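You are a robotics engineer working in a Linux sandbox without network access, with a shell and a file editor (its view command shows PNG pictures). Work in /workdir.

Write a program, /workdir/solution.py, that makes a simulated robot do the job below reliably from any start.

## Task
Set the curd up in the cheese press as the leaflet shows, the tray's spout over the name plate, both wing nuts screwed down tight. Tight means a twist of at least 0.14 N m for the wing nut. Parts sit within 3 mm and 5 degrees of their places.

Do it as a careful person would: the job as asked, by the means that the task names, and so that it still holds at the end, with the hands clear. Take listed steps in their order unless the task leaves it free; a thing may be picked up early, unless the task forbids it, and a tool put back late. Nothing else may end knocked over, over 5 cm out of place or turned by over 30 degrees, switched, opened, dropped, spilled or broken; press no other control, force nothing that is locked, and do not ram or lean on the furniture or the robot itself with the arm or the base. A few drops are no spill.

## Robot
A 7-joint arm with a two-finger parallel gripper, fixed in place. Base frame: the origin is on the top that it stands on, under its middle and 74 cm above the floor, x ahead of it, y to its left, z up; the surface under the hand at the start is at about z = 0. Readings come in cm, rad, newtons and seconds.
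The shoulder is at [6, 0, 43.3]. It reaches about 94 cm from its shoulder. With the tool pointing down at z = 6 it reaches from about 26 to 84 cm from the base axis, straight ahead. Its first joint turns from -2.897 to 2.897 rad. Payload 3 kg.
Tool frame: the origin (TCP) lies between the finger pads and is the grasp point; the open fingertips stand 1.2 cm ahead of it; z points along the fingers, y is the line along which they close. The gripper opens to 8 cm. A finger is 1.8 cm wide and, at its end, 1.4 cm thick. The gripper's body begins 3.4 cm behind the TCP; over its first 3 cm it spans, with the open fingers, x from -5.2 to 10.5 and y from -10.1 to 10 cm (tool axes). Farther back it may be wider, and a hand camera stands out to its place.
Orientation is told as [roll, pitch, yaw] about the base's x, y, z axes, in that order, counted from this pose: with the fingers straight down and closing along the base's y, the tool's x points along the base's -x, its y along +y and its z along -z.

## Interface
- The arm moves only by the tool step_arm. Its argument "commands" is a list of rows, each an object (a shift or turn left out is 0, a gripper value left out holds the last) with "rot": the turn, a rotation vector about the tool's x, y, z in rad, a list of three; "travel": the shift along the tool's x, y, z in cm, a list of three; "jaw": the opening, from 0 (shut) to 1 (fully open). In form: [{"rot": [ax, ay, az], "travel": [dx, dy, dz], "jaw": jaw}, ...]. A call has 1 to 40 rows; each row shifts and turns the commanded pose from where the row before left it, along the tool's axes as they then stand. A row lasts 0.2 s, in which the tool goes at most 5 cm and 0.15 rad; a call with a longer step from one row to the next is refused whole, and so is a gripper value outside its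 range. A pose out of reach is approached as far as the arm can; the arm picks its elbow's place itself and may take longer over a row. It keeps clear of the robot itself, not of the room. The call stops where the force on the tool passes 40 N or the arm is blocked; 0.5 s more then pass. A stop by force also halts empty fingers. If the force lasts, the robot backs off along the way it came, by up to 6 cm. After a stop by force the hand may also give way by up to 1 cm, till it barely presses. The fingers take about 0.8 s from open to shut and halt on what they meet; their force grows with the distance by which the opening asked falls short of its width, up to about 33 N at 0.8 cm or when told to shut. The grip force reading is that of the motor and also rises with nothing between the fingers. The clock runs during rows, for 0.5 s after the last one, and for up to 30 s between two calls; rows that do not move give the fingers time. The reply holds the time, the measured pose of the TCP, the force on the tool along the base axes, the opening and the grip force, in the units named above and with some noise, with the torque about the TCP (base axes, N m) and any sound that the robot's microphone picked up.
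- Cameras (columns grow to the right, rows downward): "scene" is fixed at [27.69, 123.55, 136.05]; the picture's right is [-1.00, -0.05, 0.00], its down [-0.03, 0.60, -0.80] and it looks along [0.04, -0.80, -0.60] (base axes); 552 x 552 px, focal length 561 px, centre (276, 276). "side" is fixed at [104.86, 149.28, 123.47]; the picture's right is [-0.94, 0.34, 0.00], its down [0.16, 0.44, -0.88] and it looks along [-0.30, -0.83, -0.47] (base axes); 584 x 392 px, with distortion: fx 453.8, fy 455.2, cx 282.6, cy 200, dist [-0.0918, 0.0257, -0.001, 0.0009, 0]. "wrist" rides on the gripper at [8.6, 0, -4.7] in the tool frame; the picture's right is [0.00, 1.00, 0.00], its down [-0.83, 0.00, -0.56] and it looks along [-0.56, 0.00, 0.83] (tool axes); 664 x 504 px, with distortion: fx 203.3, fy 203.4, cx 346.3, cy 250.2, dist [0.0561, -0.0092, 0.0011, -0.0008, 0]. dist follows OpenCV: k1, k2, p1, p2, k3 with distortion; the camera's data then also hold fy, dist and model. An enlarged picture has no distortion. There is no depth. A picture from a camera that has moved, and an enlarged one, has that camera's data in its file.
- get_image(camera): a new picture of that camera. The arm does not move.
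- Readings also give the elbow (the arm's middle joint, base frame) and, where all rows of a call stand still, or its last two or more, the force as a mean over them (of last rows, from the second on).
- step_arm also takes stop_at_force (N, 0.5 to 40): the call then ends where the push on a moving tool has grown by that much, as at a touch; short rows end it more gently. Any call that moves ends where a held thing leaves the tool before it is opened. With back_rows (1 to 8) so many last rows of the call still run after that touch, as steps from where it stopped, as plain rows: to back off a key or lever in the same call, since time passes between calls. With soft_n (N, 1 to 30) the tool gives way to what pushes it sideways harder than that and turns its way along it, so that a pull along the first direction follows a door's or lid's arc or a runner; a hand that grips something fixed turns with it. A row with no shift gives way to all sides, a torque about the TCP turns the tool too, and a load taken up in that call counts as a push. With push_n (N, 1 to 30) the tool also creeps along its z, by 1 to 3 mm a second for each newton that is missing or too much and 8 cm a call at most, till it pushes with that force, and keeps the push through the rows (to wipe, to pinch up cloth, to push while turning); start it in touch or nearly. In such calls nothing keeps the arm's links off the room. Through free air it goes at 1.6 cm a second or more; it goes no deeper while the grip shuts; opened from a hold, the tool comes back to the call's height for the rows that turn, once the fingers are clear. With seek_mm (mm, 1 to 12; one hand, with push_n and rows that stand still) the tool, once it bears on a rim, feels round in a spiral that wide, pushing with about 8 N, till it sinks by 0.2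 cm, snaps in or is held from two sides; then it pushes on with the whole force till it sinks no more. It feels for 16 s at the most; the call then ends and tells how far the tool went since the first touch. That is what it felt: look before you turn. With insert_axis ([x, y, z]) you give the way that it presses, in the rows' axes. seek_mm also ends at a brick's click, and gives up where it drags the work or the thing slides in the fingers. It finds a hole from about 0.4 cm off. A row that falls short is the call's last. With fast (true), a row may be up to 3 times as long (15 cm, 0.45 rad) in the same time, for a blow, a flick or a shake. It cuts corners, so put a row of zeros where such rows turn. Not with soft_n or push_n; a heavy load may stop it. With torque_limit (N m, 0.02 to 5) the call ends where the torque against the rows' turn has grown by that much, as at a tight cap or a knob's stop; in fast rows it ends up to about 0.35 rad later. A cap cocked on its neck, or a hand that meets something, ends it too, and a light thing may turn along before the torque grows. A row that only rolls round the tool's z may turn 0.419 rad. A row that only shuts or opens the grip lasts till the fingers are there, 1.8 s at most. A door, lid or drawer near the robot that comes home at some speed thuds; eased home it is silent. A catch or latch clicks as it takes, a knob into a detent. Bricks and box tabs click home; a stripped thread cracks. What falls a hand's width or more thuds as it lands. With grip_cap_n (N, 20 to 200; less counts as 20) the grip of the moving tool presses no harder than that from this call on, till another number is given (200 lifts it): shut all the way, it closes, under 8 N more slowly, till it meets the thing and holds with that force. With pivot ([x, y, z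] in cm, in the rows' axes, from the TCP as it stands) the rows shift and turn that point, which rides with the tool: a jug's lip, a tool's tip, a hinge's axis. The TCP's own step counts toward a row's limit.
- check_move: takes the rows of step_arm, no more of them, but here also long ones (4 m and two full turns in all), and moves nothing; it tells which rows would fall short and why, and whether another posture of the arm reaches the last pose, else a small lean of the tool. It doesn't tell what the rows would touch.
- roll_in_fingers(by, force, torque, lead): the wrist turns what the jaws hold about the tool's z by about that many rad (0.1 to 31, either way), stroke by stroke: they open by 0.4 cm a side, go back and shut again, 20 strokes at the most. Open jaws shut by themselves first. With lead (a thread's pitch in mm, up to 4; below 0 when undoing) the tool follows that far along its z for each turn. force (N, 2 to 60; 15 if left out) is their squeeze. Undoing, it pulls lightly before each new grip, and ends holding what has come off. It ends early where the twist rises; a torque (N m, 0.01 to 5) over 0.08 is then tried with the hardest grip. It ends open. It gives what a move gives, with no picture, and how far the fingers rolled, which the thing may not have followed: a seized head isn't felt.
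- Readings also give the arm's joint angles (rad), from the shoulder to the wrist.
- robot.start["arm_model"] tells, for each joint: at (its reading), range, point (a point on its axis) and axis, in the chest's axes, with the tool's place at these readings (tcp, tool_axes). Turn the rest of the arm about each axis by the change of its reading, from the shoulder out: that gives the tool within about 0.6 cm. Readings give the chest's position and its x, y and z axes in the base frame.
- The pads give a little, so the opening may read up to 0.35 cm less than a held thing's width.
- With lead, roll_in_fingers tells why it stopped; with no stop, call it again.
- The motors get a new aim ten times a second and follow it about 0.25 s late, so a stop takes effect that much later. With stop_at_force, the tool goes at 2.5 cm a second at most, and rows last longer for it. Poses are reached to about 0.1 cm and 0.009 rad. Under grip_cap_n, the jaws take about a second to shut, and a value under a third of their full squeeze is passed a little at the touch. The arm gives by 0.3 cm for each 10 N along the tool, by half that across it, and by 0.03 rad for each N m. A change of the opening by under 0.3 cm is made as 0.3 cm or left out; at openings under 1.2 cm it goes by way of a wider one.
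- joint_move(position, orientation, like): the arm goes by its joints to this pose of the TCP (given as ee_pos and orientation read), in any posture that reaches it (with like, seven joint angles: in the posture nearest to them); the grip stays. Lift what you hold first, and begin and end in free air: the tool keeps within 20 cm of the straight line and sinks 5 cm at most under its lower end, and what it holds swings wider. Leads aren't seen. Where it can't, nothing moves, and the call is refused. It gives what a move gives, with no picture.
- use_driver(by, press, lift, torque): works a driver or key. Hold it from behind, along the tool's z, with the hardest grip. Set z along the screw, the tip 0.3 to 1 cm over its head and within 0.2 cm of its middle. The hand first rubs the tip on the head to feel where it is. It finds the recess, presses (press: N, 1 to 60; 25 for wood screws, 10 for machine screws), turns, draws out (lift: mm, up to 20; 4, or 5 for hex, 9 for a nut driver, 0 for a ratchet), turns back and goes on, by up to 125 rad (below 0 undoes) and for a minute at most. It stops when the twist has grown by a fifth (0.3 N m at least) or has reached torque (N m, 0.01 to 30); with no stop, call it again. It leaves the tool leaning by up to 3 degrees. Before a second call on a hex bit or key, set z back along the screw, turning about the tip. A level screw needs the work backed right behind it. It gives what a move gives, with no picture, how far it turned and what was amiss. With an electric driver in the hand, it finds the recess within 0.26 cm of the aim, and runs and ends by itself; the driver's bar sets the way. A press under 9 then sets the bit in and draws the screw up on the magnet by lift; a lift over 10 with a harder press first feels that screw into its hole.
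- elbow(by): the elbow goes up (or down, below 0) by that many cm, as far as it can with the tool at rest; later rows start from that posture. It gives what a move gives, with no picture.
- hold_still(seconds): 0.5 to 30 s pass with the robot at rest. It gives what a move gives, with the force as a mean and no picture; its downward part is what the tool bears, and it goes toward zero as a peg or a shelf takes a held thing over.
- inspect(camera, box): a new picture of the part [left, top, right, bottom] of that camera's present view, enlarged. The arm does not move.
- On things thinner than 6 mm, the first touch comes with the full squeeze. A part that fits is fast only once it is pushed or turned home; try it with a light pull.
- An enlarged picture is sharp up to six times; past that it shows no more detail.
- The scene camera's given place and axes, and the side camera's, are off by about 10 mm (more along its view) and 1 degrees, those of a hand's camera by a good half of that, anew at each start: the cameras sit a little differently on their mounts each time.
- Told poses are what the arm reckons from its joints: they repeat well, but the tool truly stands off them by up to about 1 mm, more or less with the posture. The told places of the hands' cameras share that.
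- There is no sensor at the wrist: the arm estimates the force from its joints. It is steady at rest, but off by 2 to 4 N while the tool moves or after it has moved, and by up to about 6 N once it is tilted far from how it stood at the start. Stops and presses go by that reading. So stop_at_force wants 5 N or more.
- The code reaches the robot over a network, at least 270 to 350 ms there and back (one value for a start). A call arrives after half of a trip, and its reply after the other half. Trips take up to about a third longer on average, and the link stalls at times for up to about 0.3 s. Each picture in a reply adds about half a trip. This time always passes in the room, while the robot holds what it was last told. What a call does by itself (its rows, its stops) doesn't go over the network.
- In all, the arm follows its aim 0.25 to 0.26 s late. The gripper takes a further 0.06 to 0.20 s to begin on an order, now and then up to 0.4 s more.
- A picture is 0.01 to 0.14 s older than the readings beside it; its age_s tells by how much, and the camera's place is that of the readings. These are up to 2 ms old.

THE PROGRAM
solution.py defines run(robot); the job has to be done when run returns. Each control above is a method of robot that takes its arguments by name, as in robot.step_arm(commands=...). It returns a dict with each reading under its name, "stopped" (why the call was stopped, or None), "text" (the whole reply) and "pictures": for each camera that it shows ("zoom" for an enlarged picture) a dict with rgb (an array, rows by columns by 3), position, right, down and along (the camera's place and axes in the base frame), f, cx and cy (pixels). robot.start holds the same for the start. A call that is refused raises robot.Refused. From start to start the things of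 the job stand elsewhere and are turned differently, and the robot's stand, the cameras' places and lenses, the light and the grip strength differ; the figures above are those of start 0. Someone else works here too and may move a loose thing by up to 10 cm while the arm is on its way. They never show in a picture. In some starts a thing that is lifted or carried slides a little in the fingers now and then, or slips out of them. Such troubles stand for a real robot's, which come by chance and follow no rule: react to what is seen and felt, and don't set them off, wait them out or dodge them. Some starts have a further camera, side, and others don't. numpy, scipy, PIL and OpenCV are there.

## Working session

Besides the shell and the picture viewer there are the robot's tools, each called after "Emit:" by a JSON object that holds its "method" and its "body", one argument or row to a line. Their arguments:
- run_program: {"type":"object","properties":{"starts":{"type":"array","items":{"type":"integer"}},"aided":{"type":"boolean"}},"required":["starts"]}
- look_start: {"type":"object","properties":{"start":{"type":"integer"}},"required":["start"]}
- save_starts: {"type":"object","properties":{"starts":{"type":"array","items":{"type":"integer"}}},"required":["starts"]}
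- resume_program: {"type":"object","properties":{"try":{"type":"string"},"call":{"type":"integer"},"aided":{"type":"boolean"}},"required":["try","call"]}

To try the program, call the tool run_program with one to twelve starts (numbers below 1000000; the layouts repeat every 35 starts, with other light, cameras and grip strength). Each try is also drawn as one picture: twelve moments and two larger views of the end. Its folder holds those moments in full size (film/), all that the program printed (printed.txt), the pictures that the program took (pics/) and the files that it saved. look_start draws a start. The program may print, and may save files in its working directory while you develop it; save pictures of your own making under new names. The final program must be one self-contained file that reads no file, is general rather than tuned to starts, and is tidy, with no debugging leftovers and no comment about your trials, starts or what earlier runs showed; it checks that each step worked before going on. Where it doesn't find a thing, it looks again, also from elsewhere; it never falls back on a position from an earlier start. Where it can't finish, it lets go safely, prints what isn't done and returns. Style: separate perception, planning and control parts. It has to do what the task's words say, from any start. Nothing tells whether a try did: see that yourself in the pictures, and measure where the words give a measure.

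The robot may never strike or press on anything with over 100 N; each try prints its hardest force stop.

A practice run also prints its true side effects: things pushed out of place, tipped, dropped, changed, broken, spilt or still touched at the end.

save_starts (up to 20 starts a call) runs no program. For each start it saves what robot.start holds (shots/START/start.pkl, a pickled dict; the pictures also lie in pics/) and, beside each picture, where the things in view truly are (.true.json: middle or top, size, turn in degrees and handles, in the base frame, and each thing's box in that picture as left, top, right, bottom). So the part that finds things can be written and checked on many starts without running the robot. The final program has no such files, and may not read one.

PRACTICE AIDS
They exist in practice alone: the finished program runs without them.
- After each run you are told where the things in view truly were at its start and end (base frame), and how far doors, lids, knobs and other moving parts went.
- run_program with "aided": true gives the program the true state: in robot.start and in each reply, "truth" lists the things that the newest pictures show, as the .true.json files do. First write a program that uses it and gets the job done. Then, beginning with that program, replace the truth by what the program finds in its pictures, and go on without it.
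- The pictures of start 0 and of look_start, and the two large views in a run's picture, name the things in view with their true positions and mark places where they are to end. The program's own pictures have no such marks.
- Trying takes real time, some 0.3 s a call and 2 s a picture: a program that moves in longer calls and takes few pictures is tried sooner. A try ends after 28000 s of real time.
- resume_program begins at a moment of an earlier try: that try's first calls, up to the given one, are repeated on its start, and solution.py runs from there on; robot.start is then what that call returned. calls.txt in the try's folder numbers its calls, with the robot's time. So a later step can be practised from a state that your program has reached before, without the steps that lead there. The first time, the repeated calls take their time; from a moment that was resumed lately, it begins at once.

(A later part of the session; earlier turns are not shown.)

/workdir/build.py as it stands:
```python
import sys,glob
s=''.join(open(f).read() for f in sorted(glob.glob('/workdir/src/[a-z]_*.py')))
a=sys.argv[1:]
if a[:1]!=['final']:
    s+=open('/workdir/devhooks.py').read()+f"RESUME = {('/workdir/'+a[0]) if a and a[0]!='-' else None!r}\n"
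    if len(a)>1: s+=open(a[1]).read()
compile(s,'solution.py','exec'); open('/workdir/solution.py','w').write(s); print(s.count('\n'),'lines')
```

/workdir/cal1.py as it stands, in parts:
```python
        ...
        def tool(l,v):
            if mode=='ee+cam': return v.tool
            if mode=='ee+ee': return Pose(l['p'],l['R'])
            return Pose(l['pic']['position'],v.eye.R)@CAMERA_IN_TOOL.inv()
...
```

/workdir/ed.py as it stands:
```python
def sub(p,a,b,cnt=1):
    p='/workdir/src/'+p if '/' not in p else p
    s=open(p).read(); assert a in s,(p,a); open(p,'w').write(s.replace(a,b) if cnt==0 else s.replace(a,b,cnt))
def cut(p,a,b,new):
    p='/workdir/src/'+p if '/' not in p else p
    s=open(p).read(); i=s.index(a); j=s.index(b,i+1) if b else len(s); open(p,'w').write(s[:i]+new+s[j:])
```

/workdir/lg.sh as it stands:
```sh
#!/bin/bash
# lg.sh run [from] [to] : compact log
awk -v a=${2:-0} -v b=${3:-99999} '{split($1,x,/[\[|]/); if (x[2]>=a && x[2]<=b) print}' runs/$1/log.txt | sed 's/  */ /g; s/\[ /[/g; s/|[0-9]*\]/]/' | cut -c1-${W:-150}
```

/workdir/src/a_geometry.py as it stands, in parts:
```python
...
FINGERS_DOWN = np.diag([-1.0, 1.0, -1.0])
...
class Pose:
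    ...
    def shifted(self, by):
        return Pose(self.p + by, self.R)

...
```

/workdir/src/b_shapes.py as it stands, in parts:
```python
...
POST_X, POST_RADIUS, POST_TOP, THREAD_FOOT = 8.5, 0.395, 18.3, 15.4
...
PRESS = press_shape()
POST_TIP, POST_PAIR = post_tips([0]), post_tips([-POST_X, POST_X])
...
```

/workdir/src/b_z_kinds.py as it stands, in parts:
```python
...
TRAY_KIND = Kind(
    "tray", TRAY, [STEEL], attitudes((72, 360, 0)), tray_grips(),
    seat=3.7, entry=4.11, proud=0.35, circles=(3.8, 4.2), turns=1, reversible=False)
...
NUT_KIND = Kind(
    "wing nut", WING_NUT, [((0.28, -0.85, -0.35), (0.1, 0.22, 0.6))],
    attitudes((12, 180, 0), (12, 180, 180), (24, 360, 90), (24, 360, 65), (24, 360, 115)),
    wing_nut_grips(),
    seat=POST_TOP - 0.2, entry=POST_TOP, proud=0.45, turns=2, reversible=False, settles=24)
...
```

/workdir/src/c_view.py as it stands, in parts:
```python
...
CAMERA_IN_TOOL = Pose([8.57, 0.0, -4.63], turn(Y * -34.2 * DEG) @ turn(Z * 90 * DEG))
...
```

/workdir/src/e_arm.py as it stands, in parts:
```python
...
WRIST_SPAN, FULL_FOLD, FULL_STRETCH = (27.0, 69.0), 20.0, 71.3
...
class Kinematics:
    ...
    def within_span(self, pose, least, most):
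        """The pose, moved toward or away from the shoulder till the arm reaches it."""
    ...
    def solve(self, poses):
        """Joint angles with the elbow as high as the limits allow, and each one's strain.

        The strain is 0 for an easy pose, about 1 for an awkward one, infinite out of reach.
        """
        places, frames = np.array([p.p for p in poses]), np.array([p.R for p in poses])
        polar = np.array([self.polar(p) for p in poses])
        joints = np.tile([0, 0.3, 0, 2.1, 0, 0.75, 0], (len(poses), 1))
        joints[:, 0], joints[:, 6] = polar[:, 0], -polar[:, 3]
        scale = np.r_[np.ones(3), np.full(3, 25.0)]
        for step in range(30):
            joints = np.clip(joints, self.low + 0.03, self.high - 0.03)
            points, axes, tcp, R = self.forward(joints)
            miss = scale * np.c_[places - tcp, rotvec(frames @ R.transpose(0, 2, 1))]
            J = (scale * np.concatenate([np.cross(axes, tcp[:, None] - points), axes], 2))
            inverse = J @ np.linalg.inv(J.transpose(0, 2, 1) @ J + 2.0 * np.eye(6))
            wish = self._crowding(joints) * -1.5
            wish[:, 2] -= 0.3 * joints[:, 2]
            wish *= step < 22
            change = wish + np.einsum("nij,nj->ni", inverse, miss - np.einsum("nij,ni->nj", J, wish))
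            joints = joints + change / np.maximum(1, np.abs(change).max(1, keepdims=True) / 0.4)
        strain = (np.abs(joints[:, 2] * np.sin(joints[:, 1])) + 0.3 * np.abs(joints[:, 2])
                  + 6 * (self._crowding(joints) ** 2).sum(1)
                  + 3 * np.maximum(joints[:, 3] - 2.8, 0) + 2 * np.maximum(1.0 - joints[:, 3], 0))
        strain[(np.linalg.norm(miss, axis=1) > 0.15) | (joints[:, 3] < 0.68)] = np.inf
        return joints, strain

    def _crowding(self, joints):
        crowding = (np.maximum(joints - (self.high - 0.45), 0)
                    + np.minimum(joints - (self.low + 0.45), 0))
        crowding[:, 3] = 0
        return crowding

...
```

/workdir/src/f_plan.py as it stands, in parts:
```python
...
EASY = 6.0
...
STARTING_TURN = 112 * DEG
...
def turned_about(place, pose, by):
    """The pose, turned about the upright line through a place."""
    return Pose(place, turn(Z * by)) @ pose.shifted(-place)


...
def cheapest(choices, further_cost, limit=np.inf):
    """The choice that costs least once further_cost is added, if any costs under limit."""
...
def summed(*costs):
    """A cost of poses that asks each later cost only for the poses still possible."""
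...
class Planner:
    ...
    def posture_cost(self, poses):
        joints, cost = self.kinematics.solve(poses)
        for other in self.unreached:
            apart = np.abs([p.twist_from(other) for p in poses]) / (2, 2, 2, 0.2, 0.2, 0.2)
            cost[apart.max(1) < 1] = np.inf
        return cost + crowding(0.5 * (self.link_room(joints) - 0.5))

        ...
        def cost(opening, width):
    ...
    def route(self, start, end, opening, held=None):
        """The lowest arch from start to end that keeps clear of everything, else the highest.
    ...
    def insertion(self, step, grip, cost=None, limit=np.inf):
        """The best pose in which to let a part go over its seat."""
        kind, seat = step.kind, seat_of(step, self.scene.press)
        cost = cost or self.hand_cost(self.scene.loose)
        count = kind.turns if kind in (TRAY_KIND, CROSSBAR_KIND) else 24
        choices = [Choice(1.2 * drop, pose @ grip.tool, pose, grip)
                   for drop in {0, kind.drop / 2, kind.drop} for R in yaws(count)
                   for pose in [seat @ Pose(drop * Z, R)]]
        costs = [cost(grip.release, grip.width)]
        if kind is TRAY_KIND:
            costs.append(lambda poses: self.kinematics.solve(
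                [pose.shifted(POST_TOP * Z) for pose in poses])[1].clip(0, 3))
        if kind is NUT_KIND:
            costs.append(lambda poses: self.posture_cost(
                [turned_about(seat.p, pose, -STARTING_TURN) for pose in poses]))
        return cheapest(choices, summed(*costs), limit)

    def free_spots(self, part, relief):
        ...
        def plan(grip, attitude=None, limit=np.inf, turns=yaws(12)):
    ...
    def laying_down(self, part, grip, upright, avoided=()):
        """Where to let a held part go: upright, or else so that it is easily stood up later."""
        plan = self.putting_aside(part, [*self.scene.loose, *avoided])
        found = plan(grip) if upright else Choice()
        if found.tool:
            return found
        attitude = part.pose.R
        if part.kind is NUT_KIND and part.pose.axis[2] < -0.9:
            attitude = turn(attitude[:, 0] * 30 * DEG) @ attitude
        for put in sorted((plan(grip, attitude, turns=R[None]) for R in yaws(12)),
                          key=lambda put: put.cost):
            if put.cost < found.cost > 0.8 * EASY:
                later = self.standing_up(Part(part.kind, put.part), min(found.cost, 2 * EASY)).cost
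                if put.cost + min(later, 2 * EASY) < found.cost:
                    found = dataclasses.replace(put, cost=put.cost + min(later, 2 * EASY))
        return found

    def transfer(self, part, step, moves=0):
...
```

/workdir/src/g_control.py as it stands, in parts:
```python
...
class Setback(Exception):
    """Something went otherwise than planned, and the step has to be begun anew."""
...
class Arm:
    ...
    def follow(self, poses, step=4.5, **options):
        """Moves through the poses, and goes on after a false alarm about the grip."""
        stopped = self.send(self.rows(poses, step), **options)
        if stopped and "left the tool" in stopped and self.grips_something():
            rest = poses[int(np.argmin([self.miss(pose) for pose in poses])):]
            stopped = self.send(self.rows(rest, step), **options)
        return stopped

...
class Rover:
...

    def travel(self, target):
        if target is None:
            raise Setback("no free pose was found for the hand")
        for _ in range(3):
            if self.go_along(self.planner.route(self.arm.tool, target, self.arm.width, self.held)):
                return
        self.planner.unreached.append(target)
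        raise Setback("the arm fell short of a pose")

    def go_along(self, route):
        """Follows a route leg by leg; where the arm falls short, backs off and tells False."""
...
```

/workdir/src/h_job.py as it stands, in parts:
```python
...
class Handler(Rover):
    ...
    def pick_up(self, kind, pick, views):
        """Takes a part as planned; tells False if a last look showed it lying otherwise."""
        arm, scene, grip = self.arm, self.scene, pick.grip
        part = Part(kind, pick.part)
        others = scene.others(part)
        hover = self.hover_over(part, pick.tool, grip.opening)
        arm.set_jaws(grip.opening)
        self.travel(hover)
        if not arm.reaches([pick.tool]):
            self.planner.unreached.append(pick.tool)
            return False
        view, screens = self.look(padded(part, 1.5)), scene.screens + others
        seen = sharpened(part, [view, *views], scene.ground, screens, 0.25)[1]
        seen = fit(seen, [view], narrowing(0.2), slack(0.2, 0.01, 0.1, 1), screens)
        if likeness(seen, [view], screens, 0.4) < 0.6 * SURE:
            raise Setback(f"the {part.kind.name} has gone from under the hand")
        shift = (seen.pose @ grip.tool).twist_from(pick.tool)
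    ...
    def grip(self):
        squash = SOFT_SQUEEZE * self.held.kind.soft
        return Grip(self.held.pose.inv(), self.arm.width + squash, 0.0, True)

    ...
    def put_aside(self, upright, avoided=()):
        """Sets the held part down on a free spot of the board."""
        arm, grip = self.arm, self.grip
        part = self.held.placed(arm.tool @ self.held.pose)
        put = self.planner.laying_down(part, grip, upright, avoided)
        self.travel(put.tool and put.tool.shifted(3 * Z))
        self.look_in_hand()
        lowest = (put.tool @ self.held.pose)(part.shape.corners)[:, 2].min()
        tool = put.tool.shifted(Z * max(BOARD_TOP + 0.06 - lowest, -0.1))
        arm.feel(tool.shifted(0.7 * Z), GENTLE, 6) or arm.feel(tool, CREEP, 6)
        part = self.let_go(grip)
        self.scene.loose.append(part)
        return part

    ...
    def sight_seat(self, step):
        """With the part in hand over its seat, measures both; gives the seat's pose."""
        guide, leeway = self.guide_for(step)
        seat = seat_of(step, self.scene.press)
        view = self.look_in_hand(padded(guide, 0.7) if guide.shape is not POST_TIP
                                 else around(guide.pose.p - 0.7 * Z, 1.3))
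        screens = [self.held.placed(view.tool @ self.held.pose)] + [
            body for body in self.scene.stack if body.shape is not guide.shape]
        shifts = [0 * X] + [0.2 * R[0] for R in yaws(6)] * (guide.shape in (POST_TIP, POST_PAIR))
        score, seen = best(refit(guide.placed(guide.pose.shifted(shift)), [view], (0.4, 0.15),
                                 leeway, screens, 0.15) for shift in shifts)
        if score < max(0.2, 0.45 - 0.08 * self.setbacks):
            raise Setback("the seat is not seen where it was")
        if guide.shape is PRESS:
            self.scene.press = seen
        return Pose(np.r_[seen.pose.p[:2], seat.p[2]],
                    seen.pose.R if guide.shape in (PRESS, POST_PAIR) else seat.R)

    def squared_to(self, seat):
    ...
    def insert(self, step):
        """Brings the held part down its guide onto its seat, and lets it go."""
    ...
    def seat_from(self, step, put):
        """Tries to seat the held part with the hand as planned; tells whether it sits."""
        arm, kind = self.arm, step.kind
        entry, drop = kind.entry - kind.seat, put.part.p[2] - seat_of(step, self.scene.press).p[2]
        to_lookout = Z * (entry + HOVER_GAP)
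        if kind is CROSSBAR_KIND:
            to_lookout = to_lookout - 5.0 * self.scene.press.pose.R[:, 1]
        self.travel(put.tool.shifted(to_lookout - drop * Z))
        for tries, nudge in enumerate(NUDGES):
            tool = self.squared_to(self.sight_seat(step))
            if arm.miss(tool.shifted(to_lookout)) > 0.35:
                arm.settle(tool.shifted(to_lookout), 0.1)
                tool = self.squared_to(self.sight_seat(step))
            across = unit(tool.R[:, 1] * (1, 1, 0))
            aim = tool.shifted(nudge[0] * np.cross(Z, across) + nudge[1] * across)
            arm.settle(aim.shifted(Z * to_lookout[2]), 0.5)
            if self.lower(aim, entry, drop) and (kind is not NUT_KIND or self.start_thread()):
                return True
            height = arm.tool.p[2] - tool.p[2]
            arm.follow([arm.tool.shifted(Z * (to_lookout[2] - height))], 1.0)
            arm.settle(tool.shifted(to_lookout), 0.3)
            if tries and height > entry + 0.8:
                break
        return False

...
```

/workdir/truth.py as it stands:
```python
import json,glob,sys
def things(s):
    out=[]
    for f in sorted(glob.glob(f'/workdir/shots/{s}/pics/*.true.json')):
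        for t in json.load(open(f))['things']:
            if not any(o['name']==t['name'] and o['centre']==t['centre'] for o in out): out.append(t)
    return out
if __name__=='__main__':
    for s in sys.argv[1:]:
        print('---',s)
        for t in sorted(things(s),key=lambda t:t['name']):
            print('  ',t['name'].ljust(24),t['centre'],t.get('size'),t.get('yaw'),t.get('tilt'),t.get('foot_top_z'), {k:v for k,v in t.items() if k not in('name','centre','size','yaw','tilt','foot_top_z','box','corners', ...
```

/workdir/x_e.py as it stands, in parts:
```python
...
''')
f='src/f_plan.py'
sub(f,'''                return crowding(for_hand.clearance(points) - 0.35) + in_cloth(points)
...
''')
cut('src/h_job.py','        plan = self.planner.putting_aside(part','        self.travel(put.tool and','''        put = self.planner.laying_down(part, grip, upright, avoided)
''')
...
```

```bash
cd /workdir; W=170 ./lg.sh 028_start54 | sed -n '/STEP block/,$p' | head -50; echo; W=170 ./lg.sh 028_start59 | sed -n '/STEP curd/,/STEP spring/p'; ls runs/028_start59 | head -30 | tr '\n' ' '
```

```text
[201] STEP block 0 cpu 36
[209] exam block at [24.8 13.78 2.55] axis [-0. 0. 1.] [0.82, 0.86]
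[209] plan seat=True 0.2+0.2 tilt 0>0 lean 0 grip [0. 0. 2.5] w 3.8 cpu 0
[221] hand 0.88 d [0.02 0. 0.03] rot [-0.3 0.2 0. ] w 3.71
[223] STOP row 6: the held thing left the tool [47.35, 18.65, 20.21] [0.0, -0.1, -0.6]
[223] SOUND ['heard: thud']
[225] Setback with the block: the part has slipped from the fingers
[235] press [33.94 41.52 0.01] -89.96 0.67
[254] SURVEY ['blo[24. 17.]', 'cro[-0. -19.]', 'spr[13. 11.]', 'spr[4. 16.]', 'was[24. 1.]', 'was[17. 1.]', 'win[-12. -10.]', 'win[35. -8.]']
[262] exam block at [24.4 17.16 1.87] axis [-0.07 1. 0. ] [0.84, 0.77]
[262] plan seat=True 1.3+0.8 tilt 15>75 lean 0 grip [-0.29 0. 1.98] w 3.8 cpu 1
[273] hand 0.87 d [-0.05 -0. 0.09] rot [0. 4.7 -0.1] w 3.71
[280] hand 0.79 d [0. 0. -0.03] rot [-0. 4.3 0.2] w 3.71
[280] Setback with the block: the seat is not seen where it was
[280] Setback with the block: no free pose was found for the hand
[280] Setback with the block: no free pose was found for the hand
[280] Setback with the block: no free pose was found for the hand
[280] Setback with the block: no free pose was found for the hand
[280] Setback with the block: no free pose was found for the hand
[280] Setback with the block: no free pose was found for the hand
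[280] Setback with the block: no free pose was found for the hand
[280] Stopped, as the block gave too many setbacks. Not done: seat a block, seat a crossbar, seat a spring, seat a spring, seat a washer, seat a washer, seat a wing nut, 
[281] STOP row 12: F [34.3, 41.47, 11.91] [-0.7, -1.0, 0.7]
[284] END cpu 56

[77] STEP curd 0 cpu 19
[85] exam curd at [-33.31 -3.56 3.55] axis [-0. 0. 1.] [0.81, 0.81]
[85] plan seat=True 0.1+0.3 tilt 0>0 lean 0 grip [0. 0. 3.3] w 5.8 cpu 0
[94] close True 5.8 5.07 4.5
[97] hand 0.76 d [-0.06 0.02 0.13] rot [0.1 -0.3 0.2] w 5.07
[102] hand 0.80 d [0.07 0.01 0. ] rot [-0.3 0.4 -0. ] w 5.07
[102] seat shift [-0. 0.07 0. ]
[108] lower True [0.05 -0.02 -0.06] drop 0.0 F [-1. -1.6 0. ]
[118] seat check curd: 0.81 off [0.09 0.03 -0.09] tilt 0.4 ok
[118] STEP mould 0 cpu 23
[126] exam mould at [-16.71 -14.55 4.46] axis [0. 0. 1.] [0.33, 0.75]
[126] plan seat=True 0.1+0.2 tilt 0>0 lean 0 grip [0. 0. 5.3] w 7.4 cpu 0
[138] hand 0.80 d [0.02 0.01 0.04] rot [0.4 0.2 -0. ] w 7.17
[142] hand 0.72 d [0.03 0.01 -0.01] rot [-0.1 0. 0. ] w 7.17
[142] seat shift [0.11 -0.07 0. ]
[150] lower True [-0. -0.02 0.02] drop 0.0 F [-0.4 -0.4 1.4]
[159] seat check mould: 0.69 off [0.02 -0. -0.09] tilt 0.6 ok
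[159] STEP follower 0 cpu 28
[167] exam follower at [-28.39 -20.64 2.12] axis [-0. -0.27 0.96] [0.59, 0.6]
[167] plan seat=True 0.1+1.1 tilt 6>10 lean 0 grip [-0.07 0. 2.49] w 1.6 cpu 2
[179] hand 0.83 d [-0.11 0.01 -0.01] rot [0.2 -1.8 -0. ] w 1.6
[183] hand 0.80 d [0.04 0.01 -0.03] rot [-0.3 -0.2 0. ] w 1.6
[183] seat shift [0.06 0.02 0. ]
[190] lower True [0.06 0. -0.07] drop 0.0 F [-0.1 -0.5 1.2]
[200] seat check follower: 0.82 off [0.06 0.03 -0.15] tilt 0.2 ok
[200] STEP block 0 cpu 33
[208] exam block at [29.47 9.06 2.54] axis [0. -0. 1.] [0.66, 0.79]
[208] plan seat=True 0.2+0.2 tilt 0>0 lean 0 grip [0. 0. 2.5] w 3.8 cpu 0
[221] hand 0.91 d [-0.01 0.02 0.05] rot [-0. -0.3 -0. ] w 3.71
[224] hand 0.84 d [-0.01 0. 0.01] rot [0.3 0.1 0. ] w 3.71
[224] seat shift [0.15 0.09 0. ]
[232] lower True [0.03 -0.06 -0.05] drop 0.0 F [-0.4 -0.4 1.2]
[243] seat check block: 0.79 off [0.17 0.07 -0.15] tilt 0.3 ok
[243] STEP crossbar 0 cpu 38
[251] exam crossbar at [4.82 -18.93 1.6 ] axis [0.01 -0.13 0.99] [0.64, 0.7]
[251] plan seat=True 1.5+0.7 tilt 6>10 lean 0 grip [-1.66 0. 1.69] w 2.4 cpu 1
[262] hand 0.62 d [-0.01 -0.01 0.02] rot [-0.2 0.1 0.2] w 2.38
[266] hand 0.57 d [0.65 -0. 0.61] rot [0.4 28.3 -0.2] w 2.38
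[266] seat shift [-0.16 -0.02 0. ]
[268] hand 0.72 d [0.04 0. 0.04] rot [-0.2 0.3 0.1] w 2.38
[268] seat shift [-0.21 -0.01 0. ]
[273] hand 0.27 d [-0. -0.01 0. ] rot [0.6 0. -0.4] w 2.38
[275] lower True [0.03 -0.09 0.01] drop 0.0 F [3.5 -1.2 -1.2]
[285] seat check crossbar: 0.58 off [-0.18 0.11 -0.22] tilt 1.3 ok
[285] STEP spring -1 cpu 46
calls.txt check_118.pkl check_159.pkl check_200.pkl check_243.pkl check_285.pkl check_336.pkl check_384.pkl check_424.pkl check_462.pkl check_644.pkl check_77.pkl exam_126.pkl exam_167.pkl exam_208.pkl exam_251.pkl exam_293.pkl exam_344.pkl exam_392.pkl exam_431.pkl exam_46.pkl exam_469.pkl exam_500.pkl exam_532.pkl exam_617.pkl exam_671.pkl exam_85.pkl film film.png hand_102.pkl 
```

```bash
cd /workdir; ls runs/028_start59 | grep -v "pkl\|^ov_" ; ls runs/028_start59/film; ls runs/028_start59/pics | head -5; cat runs/028_start59/printed.txt | head; for r in runs/02[5-8]_*; do echo $r $(grep -h "seat check \(tray\|curd\|mould\|follower\|block\|crossbar\)" $r/log.txt | sed 's/.*check \(...\)[a-z]*: [0-9.]* off/\1/; s/tilt.*//; s/  */ /g' | tr '\n' ' '); done; sed -n 60,125p src/b_shapes.py
```

```text
calls.txt
film
film.png
log.txt
pics
printed.txt
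solution.py
00_0s.png
01_52s.png
02_102s.png
03_149s.png
04_237s.png
05_366s.png
06_559s.png
07_730s.png
08_900s.png
09_1053s.png
10_1298s.png
11_1587s.png
000_scene.json
000_scene.png
000_side.json
000_side.png
000_wrist.json
runs/025_start41
runs/026_start43 tra [ 0. -0.09 -0.04] cur [ 0.06 0.01 -0.05] mou [-0.12 0.09 -0.07] fol [-0.07 0.07 -0.06] blo [-0.02 0.07 -0.06] cro [-0.13 -0.07 -0.19]
runs/026_start45 tra [-0.04 0.03 -0.11] cur [-0.06 -0.11 -0.11] mou [ 0.04 -0. -0.06] fol [ 0.06 0.14 -0.1 ] blo [ 0.08 0.03 -0.09] cro [-0.03 0.03 -0.19]
runs/026_start46 tra [ 0.03 -0.05 -0.14] cur [ 0.06 -0.03 -0.09] mou [ 0.04 0.04 -0.08] fol [ 0.15 0.11 -0.07] blo [ 0.02 0.16 -0.09] cro [ 0.08 0.05 -0.1 ]
runs/026_start47 tra [ 0.06 0.05 -0.13] cur [-0.05 -0.01 -0.05] mou [-0.05 -0.03 -0.06] fol [-0.1 -0.03 -0.02] blo [-0.11 -0.09 -0.06] cro [ 0.01 -0.02 -0.11]
runs/026_start48
runs/026_start49 tra [ 0.04 -0.01 -0.08] cur [ 0. -0.07 0. ] mou [-0.11 0. -0.02] fol [-0.06 0.01 -0.01] blo [-0.04 0.05 -0.02] cro [-0.02 0.05 -0.04]
runs/026_start50 tra [-0.07 0.02 -0.11] cur [-0.07 0.08 0. ] mou [-0.1 0.06 -0.04] fol [ 0.01 -0.03 -0.02] blo [-0.13 0.01 -0.06] cro [-0.06 0.03 -0.16] cro [-0.06 0.02 -0.11] cro [ 0.03 0.28 -0.07]
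runs/026_start51
runs/026_start52 tra [-0.05 0.02 -0.08]
runs/026_start53 tra [ 0.06 -0. -0.07] cur [-0.05 0. -0.04] mou [-0.06 -0.02 -0.04] fol [-0.01 -0.03 -0.02] blo [-0.07 0.04 -0.01] cro [-0.11 0.11 -0.13]
runs/027_start53
runs/028_start54 tra [ 0.05 -0.02 -0.1 ] cur [-0.04 0.03 -0.03] mou [-0.04 0.05 -0.05] fol [-0.01 0.08 -0.05]
runs/028_start55 tra [-0.02 -0.09 -0.13] cur [ 0.13 -0.02 -0.02]
runs/028_start56 tra [-0.07 -0.01 -0.07] cur [ 0.05 0.01 -0.01] mou [-0.01 0.04 -0.06] fol [-0.01 0.1 -0.08] blo [ 0.01 0.09 -0.14] cro [-0.09 -0.07 -0.13]
runs/028_start57 tra [ 0.02 -0.02 -0.09] cur [-0.02 -0.03 0. ] mou [-0. -0.05 -0.06] fol [-0.03 -0. -0.05] blo [ 0.02 -0.04 -0.03] cro [-0.05 -0.09 -0.1 ]
runs/028_start58 tra [-0.06 -0.09 -0.06] cur [-0.03 -0. -0.04] mou [-0.01 0.01 -0.04] fol [ 0.01 0.06 -0.07] blo [ 0. -0.02 -0.07] cro [-0.18 -0.04 -0.21]
runs/028_start59 tra [-0.02 -0.04 -0.15] cur [ 0.09 0.03 -0.09] mou [ 0.02 -0. -0.09] fol [ 0.06 0.03 -0.15] blo [ 0.17 0.07 -0.15] cro [-0.18 0.11 -0.22]
runs/028_start60 tra [-0.12 0.01 -0.04] cur [-0. 0.04 -0.1 ] mou [-0.06 0.13 -0.08] fol [ 0.01 0.05 -0.09] blo [ 0.03 0.16 -0.11] cro [-0.04 0.01 0. ]
runs/028_start83 tra [-0.02 -0.12 -0.1 ] cur [ 0.21 0.01 -0.09] mou [ 0.14 0. -0.04] fol [ 0.17 -0.03 -0.01] blo [ 0.23 0.13 -0.12] cro [ 0.11 -0.14 0.04]
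runs/028_start86 tra [-0.02 -0.03 -0.07] cur [-0.07 0.04 -0.01] mou [ 0.09 -0.16 0.05] fol [ 0.07 -0.13 0.04] blo [-0.03 -0.13 -0.03] cro [ 0.09 -0.13 0. ]
runs/028_start87 tra [ 0.02 -0.04 -0.06] cur [ 0.06 0.06 -0.06] mou [-0. -0.04 -0.05] fol [ 0.02 -0.02 -0.09] blo [ 0.05 -0.08 -0.08] cro [-0.04 0.01 -0.06]

def press_shape():
    out, inner, rim = 5.7, 5.07, 4.11
    solids = [box((-11, 11), (-6.5, 6.5), (BOARD_TOP, BED_TOP - 0.1))]
    for s in SIDES:
        solids += [box((-out, out), (s * inner, s * out), (BED_TOP - 0.1, rim - 0.1)),
                   box((s * inner, s * out), (-out, out), (BED_TOP - 0.1, rim - 0.1)),
                   Tube(POST_RADIUS, BED_TOP, POST_TOP - 0.1, at=(s * POST_X, 0)),
                   Tube(0.95, BED_TOP, BED_TOP + 0.8, at=(s * POST_X, 0))]
    lines = (rectangle(out, out, rim) + rectangle(5.27, 5.27, rim) + rectangle(out, out, BED_TOP)
             + rectangle(inner, inner, BED_TOP) + rectangle(10.92, 6.42, BED_TOP - 0.08))
    walls = [(POST_RADIUS, BED_TOP + 1.2, POST_TOP - 0.2, s * POST_X, 0) for s in SIDES]
    rings = [(POST_RADIUS, THREAD_FOOT, s * POST_X, 0) for s in SIDES]
    return Shape(solids, lines, rings, walls, step=0.3)


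def post_tips(xs):
    return Shape([Tube(POST_RADIUS, -9, -0.13, at=(x, 0)) for x in xs],
                 rings=[(0.29, 0, x, 0) for x in xs],
                 walls=[(POST_RADIUS, -1.3, -0.2, x, 0) for x in xs], step=0.05)


def board_shape():
    solids = [box((-34, 34), (-18, 14), (0, BOARD_TOP)),
              box((14.5, 26.5), (0, 2), (BOARD_TOP, RAIL_TOP))]
    solids += [Tube(0.36, BOARD_TOP, 2.5, at=(x, 9)) for x in (16, 22)]
    corners = [(-33.95, -17.95), (33.95, -17.95), (33.95, 13.95), (-33.95, 13.95)]
    return Shape(solids, loop([(x, y, BOARD_TOP) for x, y in corners]), step=1.0)


def leaflet_shape():
    """A card that leans back from its foot, the middle of which is the origin."""
    face = [(-21, 0, 0), (21, 0, 0), (21, 9.6, 26.5), (-21, 9.6, 26.5)]
    return Shape([Hull(face + [(-21, 19.3, 0), (21, 19.3, 0)])], loop(face), step=1.0)


TRAY, SPOUT = tray_shapes()
CURD = Shape([Tube(2.9, 0.3, 4.5), Tube(2.6, 0, 4.8)], walls=[(2.9, 0.3, 4.5, 0, 0)],
             rings=[(2.9, 0.3, 0, 0), (2.9, 4.5, 0, 0), (2.59, 4.8, 0, 0)], play=0.25)
MOULD = round_part(3.695, 6.6, bore=3.22, mouth=3.35, step=0.25)
FOLLOWER = Shape([Tube(3.08, 0.17, 1.0), Tube(2.9, 0, 1.0), Tube(0.8, 1.0, 3.1)],
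                 rings=[(3.08, 0.17, 0, 0), (3.08, 1.0, 0, 0), (0.8, 1.0, 0, 0), (0.6, 3.2, 0, 0)],
                 walls=[(3.08, 0.17, 1.0, 0, 0), (0.8, 1.0, 3.0, 0, 0)], step=0.15)
BLOCK = round_part(1.895, 2.8, bore=0.86, mouth=0.93)
CROSSBAR = crossbar_shape()
SPRING = Shape([Tube(0.79, 0.1, 2.7), Tube(0.68, 0, 2.8)], walls=[(0.79, 0.2, 2.6, 0, 0)],
               rings=[(0.79, 0.07, 0, 0), (0.79, 2.73, 0, 0)], step=0.08, coil=True)
WASHER = round_part(1.2, 0.5, bore=0.44, mouth=0.53, step=0.08)
WING_NUT = wing_nut_shape()
PRESS = press_shape()
POST_TIP, POST_PAIR = post_tips([0]), post_tips([-POST_X, POST_X])
BOARD = board_shape()
LEAFLET = leaflet_shape()
KEPT_FREE = Shape([Tube(9, 0, 2)])
ROBOT_STAND = Shape([box((-30, 14.7), (-13.1, 21.7), (6.4, 10)), Tube(8.5, 10, 50, at=(6, 0))])

FINGERTIP_Z, FULL_OPENING, PAD_MIDDLE = 1.2, 8.0, (0.0, 0.0, 0.35)


def finger_solids(opening):
    solids = []
    for s in SIDES:
        y = s * opening / 2
        pad = [(x, y + s * d, z) for d in (0, 1.4) for w, z in ((0.89, -0.47), (0.89, 0.95),
                                                                 (0.65, FINGERTIP_Z))
               for x in (-w, w)]
```

```bash
cd /workdir; W=170 ./lg.sh 028_start83 | sed -n '/STEP spring/,/STEP washer/p' | head -70; grep -n "POST_RADIUS\b.*=" src/b_shapes.py
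```

```text
[298] STEP spring -1 cpu 47
[306] exam spring at [-15.47 -2.92 2.61] axis [0. 0. 1.] [0.55, 0.69]
[306] plan seat=True 0.2+0.2 tilt 15>15 lean 0 grip [-0.08 0. 2.19] w 1.6 cpu 0
[314] Setback with the spring: the spring has gone from under the hand
[323] press [49.88 8.86 0. ] -135.09 0.53
[330] seat check spring: 0.01 off [-0.06 -0.04 1.18] tilt 0.2 BAD
[350] SURVEY ['spr[10. 12.]', 'spr[-17. 2.]', 'was[17. 1.]', 'was[24. 1.]', 'win[24. -7.]', 'win[32. -8.]']
[360] exam spring at [9.89 11.93 2.59] axis [0. 0. 1.] [0.76, 0.61]
[360] plan seat=True 0.1+0.2 tilt 15>15 lean 0 grip [-0.08 0. 2.19] w 1.6 cpu 0
[372] hand 0.62 d [0. 0. 0.] rot [0. 0. 0.] w 1.52
[375] hand 0.78 d [-0.11 -0. 0.12] rot [0. -14.7 -0. ] w 1.52
[375] seat shift [-0.02 -0.04 0. ]
[377] hand 0.76 d [0. 0. 0.] rot [0. 0. 0.] w 1.52
[377] seat shift [0.03 -0.08 0. ]
[381] STOP row 8: F [55.93, 14.82, 20.57] [-0.3, -1.8, 0.5]
[382] STOP row 3: F [55.94, 14.82, 20.57] [-0.3, -1.9, 0.3]
[383] STOP row 2: it sank and bears again, or is held from two sides [55.62, 14.99, 19.24] [-0.9, -0.8, 0.2]
[383] SEEK [-0.32 0.17 -1.33] time: 673.7
[384] STOP row 2: F [55.61, 15.0, 19.26] [-1.2, -0.9, 0.0]
[385] STOP row 2: it sank and bears again, or is held from two sides [55.62, 14.99, 19.23] [-0.5, -0.3, -1.3]
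[385] SEEK [0.01 -0.01 -0.03] time: 679.7
[385] lower False [-0.3 0.19 2.83] drop 0.0 F [-0.5 -0.3 -1.3]
[388] hand 0.77 d [0. 0. 0.] rot [0. 0. 0.] w 1.49
[388] seat shift [0.04 -0.05 0. ]
[394] STOP row 7: F [55.93, 14.86, 20.57] [-0.4, -0.4, 0.7]
[395] STOP row 3: F [55.94, 14.87, 20.55] [-0.8, -0.8, 1.0]
[396] STOP row 2: it sank and bears again, or is held from two sides [55.75, 15.09, 19.14] [0.2, -0.9, -1.2]
[396] SEEK [-0.19 0.22 -1.41] time: 699.8
[397] STOP row 2: F [55.75, 15.09, 19.14] [-0.7, -1.7, -0.6]
[398] STOP row 2: it sank and bears again, or is held from two sides [55.76, 14.99, 18.92] [-0.9, -0.3, -0.4]
[398] SEEK [0.01 -0.1 -0.22] time: 711.0
[398] lower False [-0.18 0.16 2.52] drop 0.0 F [-0.9 -0.3 -0.4]
[401] hand 0.78 d [0. 0. 0.] rot [0. 0. 0.] w 1.49
[401] seat shift [0.06 -0.03 0. ]
[406] STOP row 7: F [56.08, 14.74, 20.53] [-1.1, 1.1, -1.6]
[407] STOP row 4: F [56.09, 14.74, 20.53] [-0.6, 1.0, -1.6]
[408] STOP row 2: it sank and bears again, or is held from two sides [55.68, 14.97, 19.12] [-1.0, -1.4, 0.8]
[408] SEEK [-0.41 0.23 -1.41] time: 733.7
[409] STOP row 2: F [55.69, 14.98, 19.12] [-1.8, -0.4, 0.7]
[410] STOP row 2: it sank and bears again, or is held from two sides [55.74, 14.93, 18.88] [-1.2, 0.3, -0.9]
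[410] SEEK [0.05 -0.05 -0.24] time: 743.1
[410] lower False [-0.33 0.2 2.48] drop 0.0 F [-1.2 0.3 -0.9]
[412] hand 0.60 d [0. 0. 0.] rot [0. 0. 0.] w 1.49
[412] seat shift [0.03 -0.07 0. ]
[418] STOP row 8: F [55.88, 14.86, 20.52] [0.5, 0.3, -0.5]
[419] STOP row 3: F [55.87, 14.86, 20.52] [0.5, -0.9, -0.8]
[420] STOP row 2: it sank and bears again, or is held from two sides [55.78, 15.05, 19.04] [0.1, -1.4, 0.1]
[420] SEEK [-0.09 0.19 -1.48] time: 763.0
[421] STOP row 2: F [55.78, 15.05, 19.04] [-0.6, -1.0, 1.0]
[422] STOP row 2: it sank and bears again, or is held from two sides [55.81, 14.9, 18.6] [0.6, -0.2, -1.1]
[422] SEEK [0.03 -0.15 -0.44] time: 773.4
[423] STOP row 2: F [55.82, 14.9, 18.61] [-0.3, 0.2, 0.2]
[424] STOP row 2: it sank and bears again, or is held from two sides [55.87, 14.79, 17.62] [-0.4, -1.5, -1.6]
[424] SEEK [0.05 -0.11 -0.99] time: 785.1
[425] STOP row 2: F [55.87, 14.79, 17.62] [-1.3, -1.2, -1.7]
[426] STOP row 2: it sank and bears again, or is held from two sides [55.87, 14.8, 15.65] [-0.6, 0.7, -0.7]
[426] SEEK [0. 0.01 -1.97] time: 793.6
[426] lower True [0.07 -0.13 -0.75] drop 0.0 F [-0.6 0.7 -0.7]
[435] seat check spring: 0.76 off [-0.04 0.01 -0.21] tilt 0.9 ok
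[435] STEP spring 1 cpu 72
[443] exam spring at [-16.81 2.54 2.6 ] axis [0. 0. 1.] [0.5, 0.74]
[443] plan seat=True 0.2+0.2 tilt 15>15 lean 0 grip [-0.08 0. 2.19] w 1.6 cpu 0
[455] hand 0.65 d [0. 0. 0.] rot [0. 0. 0.] w 1.49
[458] hand 0.63 d [0. 0. 0.] rot [0. 0. 0.] w 1.49
[458] seat shift [0.07 -0.06 0. ]
[466] lower True [0.03 -0.07 -0.06] drop 0.0 F [1.2 0.9 1.2]
[478] seat check spring: 0.94 off [0.01 -0.13 -0.24] tilt 0.4 ok
[478] STEP washer -1 cpu 78
10:POST_X, POST_RADIUS, POST_TOP, THREAD_FOOT = 8.5, 0.395, 18.3, 15.4
67:                   Tube(POST_RADIUS, BED_TOP, POST_TOP - 0.1, at=(s * POST_X, 0)),
77:    return Shape([Tube(POST_RADIUS, -9, -0.13, at=(x, 0)) for x in xs],
79:                 walls=[(POST_RADIUS, -1.3, -0.2, x, 0) for x in xs], step=0.05)
```

```bash
cd /workdir; cat > /tmp/e.py <<'E'
import sys; sys.path.insert(0,'/workdir')
from ed import *
sub('src/e_arm.py','''                  + 6 * (self._crowding(joints) ** 2).sum(1)
''','''                  + 6 * (self._crowding(joints) ** 2).sum(1)
                  + 12 * np.abs(joints[:, 2]) * np.maximum(0.35 - np.abs(joints[:, 5]), 0)
''')
sub('src/f_plan.py','''        costs = [cost(grip.release, grip.width)]
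        if kind is TRAY_KIND:
            costs.append(lambda poses: self.kinematics.solve(
                [pose.shifted(POST_TOP * Z) for pose in poses])[1].clip(0, 3))
        if kind is NUT_KIND:
            costs.append(lambda poses: self.posture_cost(
                [turned_about(seat.p, pose, -STARTING_TURN) for pose in poses]))
        return cheapest(choices, summed(*costs), limit)
''','''        if not step.side:
            choices = [c for c in choices if c.tool(CAMERA_IN_TOOL.p)[2] > c.part.p[2] + 1]

        def from_over_posts(poses):
            return self.kinematics.solve([p.shifted(POST_TOP * Z) for p in poses])[1].clip(0, 3)

        def turning_on(poses):
            spare = self.kinematics.high[6] - self.kinematics.solve(poses)[0][:, 6]
            return np.where(spare > STARTING_TURN + 0.45, 0, np.inf) + self.posture_cost(
                [turned_about(seat.p, pose, -STARTING_TURN) for pose in poses])

        further = {TRAY_KIND: [from_over_posts], NUT_KIND: [turning_on]}.get(kind, [])
        return cheapest(choices, summed(cost(grip.release, grip.width), *further), limit)
''')
sub('src/f_plan.py','''                    found = dataclasses.replace(put, cost=put.cost + min(later, 2 * EASY))
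        return found
''','''                    found = dataclasses.replace(put, cost=put.cost + min(later, 2 * EASY))
        return found if found.tool else plan(grip, FINGERS_DOWN @ grip.tool.R.T)
''')
sub('src/g_control.py','''    def travel(self, target):
        if target is None:
            raise Setback("no free pose was found for the hand")
        for _ in range(3):
            if self.go_along(self.planner.route(self.arm.tool, target, self.arm.width, self.held)):
                return
        self.planner.unreached.append(target)
        raise Setback("the arm fell short of a pose")
''','''    def travel(self, target, *then):
        """Goes to a target; if it can't, that is ruled out, with the poses meant to follow it."""
        arm = self.arm
        if target is None:
            raise Setback("no free pose was found for the hand")
        for _ in range(3):
            if self.go_along(self.planner.route(arm.tool, target, arm.width, self.held)):
                return
            higher = arm.tool.shifted(Z * np.clip(40 - arm.tool.p[2], 0, 7))
            arm.follow([self.kinematics.within_span(higher, FULL_FOLD, FULL_STRETCH)])
        self.planner.unreached += [target, *then]
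        raise Setback("the arm fell short of a pose")
''')
sub('src/h_job.py','''        self.travel(hover)
''','''        self.travel(hover, pick.tool)
''')
sub('src/h_job.py','''put.tool.shifted(3 * Z))''','''put.tool.shifted(3 * Z), put.tool)''')
sub('src/h_job.py','''to_lookout - drop * Z))''','''to_lookout - drop * Z), put.tool)''')
sub('src/h_job.py','''        return Pose(np.r_[seen.pose.p[:2], seat.p[2]],
                    seen.pose.R if guide.shape in (PRESS, POST_PAIR) else seat.R)
''','''        # A guide that is loose itself is drawn toward the bed's middle by aiming halfway there.
        place = (seen.pose.p + seat.p) / 2 if isinstance(guide, Part) else seen.pose.p
        return Pose(np.r_[place[:2], seat.p[2]],
                    seen.pose.R if guide.shape in (PRESS, POST_PAIR) else seat.R)
''')
E
python3 /tmp/e.py; grep -n "def __call__" -A6 src/a_geometry.py; cat t10.py; cat mock.py | head -60
```

```text
76:    def __call__(self, points):
77-        return np.asarray(points, float) @ self.R.T + self.p
78-
79-    def local(self, points):
80-        return (np.asarray(points, float) - self.p) @ self.R
81-
82-    def inv(self):
# offline planning on the truth of all layouts
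from dv import *
from truth import things
W=pickle.load(open('worlds.pkl','rb'))
K={s.kind.name:s.kind for s in LEAFLET_STEPS}
from gt import NAMES
def world(s,sign):
    T=things(s); bed=[t for t in T if t['name']=='cheese press bed']
    if not bed: return None
    B=Pose([*bed[0]['centre'][:2],0],turn(Z*bed[0]['yaw']*DEG)); S=Scene(Body(PRESS,B))
    w=W.get(s) or W[2]; P0=Pose(*w['press']); S.leaflets=[Body(LEAFLET,B@P0.inv()@Pose(*w['leaf']))]
    if s in W: S.cloth.heights[:]=w['cloth']
    S.update()
    for t in T:
        if t['name'] not in NAMES: continue
        kind=[k for n,k in K.items() if NAMES[t['name']] in n][0]; c=np.array(t['centre']); tl=t['tilt']*DEG; R=turn(Z*t['yaw']*DEG); l=B.local(c)
        out=B.R@unit([np.sign(l[0])*(abs(l[0])>31),np.sign(l[1]+2)*(abs(l[1]+2)>13),0])
        if kind is NUT_KIND:
            a=[R@turn(X*tl*g) for g in (sign,-sign)]
            R=a[0] if abs(t['tilt']-90)<8 or not tl else max(a,key=lambda r:(r[:,2]@out)*np.sign(t['tilt']-90))
        elif t['tilt']>60: R=R@turn(X*tl)
        elif kind is CROSSBAR_KIND: R=max([R@turn(X*tl*g) for g in SIDES],key=lambda r:r[:,2]@out)
        elif tl: R=turn(np.cross(Z,out)*tl)@R
        p=Part(kind,Pose(c-R@kind.shape.middle,R)); p=laid_flat(p,S.ground) if t['tilt'] in(0,90) and laid_flat(p,S.ground) else p
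        S.loose.append(p)
    if sum(p.kind is WASHER_KIND for p in S.loose)<2:
        S.loose=[p for p in S.loose if p.kind is not WASHER_KIND]+[Part(WASHER_KIND,B@Pose([x,1,2])) for x in(17,24)]
    return S
def apply(S,part,r):
    S.loose.remove(part)
    if r.to_seat: return None
    p=Part(part.kind,r.put.part)
    if angle(p.pose.axis,Z)<40*DEG: p=p.turned(swing(p.pose.axis,Z)); p=p.placed(p.pose.shifted(Z*(1.2-p.pose.p[2])))
    else: p=p.turned(swing(p.pose.axis,unit(p.pose.axis*(1,1,0)))); p=laid_flat(p,S.ground) or p
    S.loose.append(p); return p
if __name__=='__main__':
  for s in map(int,sys.argv[2:]):
    S=world(s,int(sys.argv[1]))
    if not S: continue
    pl=Planner(Kinematics(pickle.load(open(f'shots/{s}/start.pkl','rb'))),S); o=''; t00=time.time()
    for step in LEAFLET_STEPS:
        ps=[p for p in S.loose if p.kind is step.kind]; e=''; 
        for rep in range(4):
            if not ps: break
            t0=time.time(); part=ps[0]; r=pl.transfer(part,step,rep)
            if not r.pick: e+='!!FAIL'; S.loose.remove(part); break
            if r.cost>3.5 or time.time()-t0>4 or not r.to_seat: e+=f'({r.pick.cost:.1f}+{r.put.cost:.1f})'+(f'[{time.time()-t0:.0f}s]' if time.time()-t0>4 else '')+('P' if r.pick.grip not in part.kind.grips else '')
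            p=apply(S,part,r)
            if not p: break
            ps=[p]; e+=f'>{angle(r.put.part.axis,Z)/DEG:.0f}'
        if e: o+=' '+step.kind.name[:3]+e
        S.seated[step]=Pose([step.side*POST_X,0,step.kind.seat]); S.update()
    print(s,o,f'{time.time()-t00:.0f}s',flush=True)
# kinematic mock with stubbed vision: catches plain code errors in the control part.  usage: mock.py survey.pkl start
import sys,os,pickle,glob
os.makedirs('/tmp/mock',exist_ok=True); os.chdir('/tmp/mock')
if os.path.exists('log.txt'): os.remove('log.txt')
exec(open('/workdir/solution.py').read())
st=pickle.load(open(f'/workdir/shots/{sys.argv[2]}/start.pkl','rb')); d=_load('/workdir/'+sys.argv[1])
class Rob:
    class Refused(Exception): pass
    def __init__(s): s.start=st; s.T=Pose(st['ee_pos'],Rotation.from_euler('xyz',st['orientation']).as_matrix()@FINGERS_DOWN); s.w=8; s.t=0; s.n=0
    def rep(s,stop=None): return {'ee_pos':s.T.p.round(2).tolist(),'orientation':Rotation.from_matrix(s.T.R@FINGERS_DOWN).as_euler('xyz').tolist(),'width':s.w,'joint angles':KIN.solve([s.T])[0][0].tolist(),'contact_force':[0,0,0],'ft_torque':[0,0,.3*(s.w<3)*(s.n%4==3)*3],'stopped':stop,'time':s.t,'gripper_force':(5 if 4.8<s.w<6 else 30) if G.get('w') else 15*(s.n%4==3 and s.w<3),'text':''}
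    def step_arm(s,commands,**o):
        assert 1<=len(commands)<=40; import json; json.dumps(commands); json.dumps(o)
        for r in commands:
            a,t=np.array(r.get('rot',[0,0,0])),np.array(r.get('travel',[0,0,0])); s.t+=.2
            assert np.linalg.norm(t)<=5 and np.linalg.norm(a)<=(.419 if not a[:2].any() and not t.any() else .15),r
            s.T=s.T@Pose(t,turn(a))
            if 'jaw' in r:
                assert 0<=r['jaw']<=1; s.w=max(8*r['jaw'],G.get('w',0) if r['jaw']*8<G.get('w',0) else 0)
        if 'torque_limit' in o and 'push_n' not in o and abs(commands[-2]['rot'][2])<.2:
            s.n+=1
            if s.n%4==3: return s.rep('torque')
        if G.get('pull') and 'stop_at_force' in o: G['pull']=0; return s.rep('force')
        if 'push_n' in o: G['pull']=1
        return s.rep()
    def hold_still(s,seconds): return s.rep()
    def check_move(s,commands): return {'text':'every row is in reach'}
    def inspect(s,**k): return {'pictures':{'zoom':s.get_image()['pictures']['wrist']}}
    def get_image(s,**k):
        R=s.T.R@CAMERA_IN_TOOL.R; return {'pictures':{'wrist':{**{a:b for a,b in st['pictures']['wrist'].items() if a!='dist'},'right':R[:,0],'down':R[:,1],'along':R[:,2]}}}
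G={}; KIN=Kinematics(st)
_ov=_dump=lambda *a,**k:None
fit=lambda b,*a,**k:b; support=lambda *a,**k:.8; likeness=lambda *a,**k:.8; locate=lambda kind,place,*a,**k:(.8,min((p for p in J[0].scene.loose if p.kind is kind),key=lambda p:np.linalg.norm(p.middle-place)))
by_its_spout=lambda t,*a:(.5,t); sharpened=lambda p,*a,**k:(.8,p); J=[]
def prep(s): J.append(s); s.scene=_scene(d); s.planner=Planner(s.kinematics,s.scene)
Job.prepare=prep
Scene.note_loose_parts=lambda *a:None
_pu=Handler.pick_up
def pu(s,kind,pick,*a,**k): G['w']=pick.grip.width-.8*kind.soft; return _pu(s,kind,pick,*a,**k)
Handler.pick_up=pu
_lg=Handler.let_go
def lg(s,*a,**k):
    G['w']=0; p=_lg(s,*a,**k)
    return p if p.pose.axis[2]>.99 else p.placed(Pose(np.r_[p.middle[:2],1.2]))
Handler.let_go=lg
if len(sys.argv)>3: exec(open('/workdir/'+sys.argv[3]).read())
run(Rob())
```

```bash
cd /workdir; cat > /tmp/e.py <<'E'
import sys; sys.path.insert(0,'/workdir')
from ed import *
sub('src/h_job.py','''        # A guide that is loose itself is drawn toward the bed's middle by aiming halfway there.
        place = (seen.pose.p + seat.p) / 2 if isinstance(guide, Part) else seen.pose.p
''','''        place = seen.pose.p
        if isinstance(guide, Part):
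            # This guide has play itself: the aim leans toward the bed's middle and draws it there.
            place = place + np.clip((seat.p - place) / 2, -0.08, 0.08)
''')
E
python3 /tmp/e.py; python3 build.py; time python3 mock.py runs/010_start6/survey_41.pkl 6; grep -c . /tmp/mock/log.txt; grep -i "setback\|stopped\|Trace\|error\|The press" /tmp/mock/log.txt; (python3 t10.py 1 26 27 28 29 30 31 32 33 34 > /tmp/a.txt &  python3 t10.py 1 0 1 2 3 4 5 6 7 > /tmp/b.txt; wait); cat /tmp/a.txt /tmp/b.txt; python3 build.py
```

```text
2955 lines
130
[677|655] The press is set up, and both wing nuts are tight.
26  win(4.6+0.7)>90(0.7+1.3)[5s]P>18 17s
28  win(0.9+0.5)P>6 win(3.8+0.2) 14s
29  cro(3.2+0.2)>5 win(0.8+0.4)P>6 win(0.6+0.2)>0 16s
30  win(0.9+0.4)[4s]P>6 win(0.8+0.7)P>12 17s
31  win(0.8+0.3)P>6 13s
32  win(0.8+0.4)[4s]P>6 win(2.6+0.6)>90(1.2+0.5)[6s]P>12 22s
33  fol(0.5+3.3) win(0.9+0.3)P>6 14s
34  win(1.0+0.3)>90(0.8+1.6)[5s]P>24 18s
0  win(0.8+0.5)[5s]P>6 13s
2  win(0.8+0.9)[6s]P>18 win(3.1+0.4)>90(1.2+0.9)[5s]P>12 25s
3  win(0.8+1.0)P>18 win(2.3+0.6)>90(1.0+1.7)[4s]P>24 20s
4  fol(0.3+3.2) win(2.8+3.0)>24 win(0.8+0.5)[4s]P>6 17s
5  win(0.7+0.8)P>12 win(0.6+0.2)>0 16s
6  win(0.8+0.2)>90(0.8+1.0)[5s]P>18 win(0.8+0.5)P>12 19s
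7  cro(3.5+0.1)>0 spr(5.3+0.2) win(1.0+0.2)[5s]P>6 win(0.8+0.6)P>12 19s
2955 lines
real	0m33.114s
user	0m49.485s
sys	0m0.903s
```

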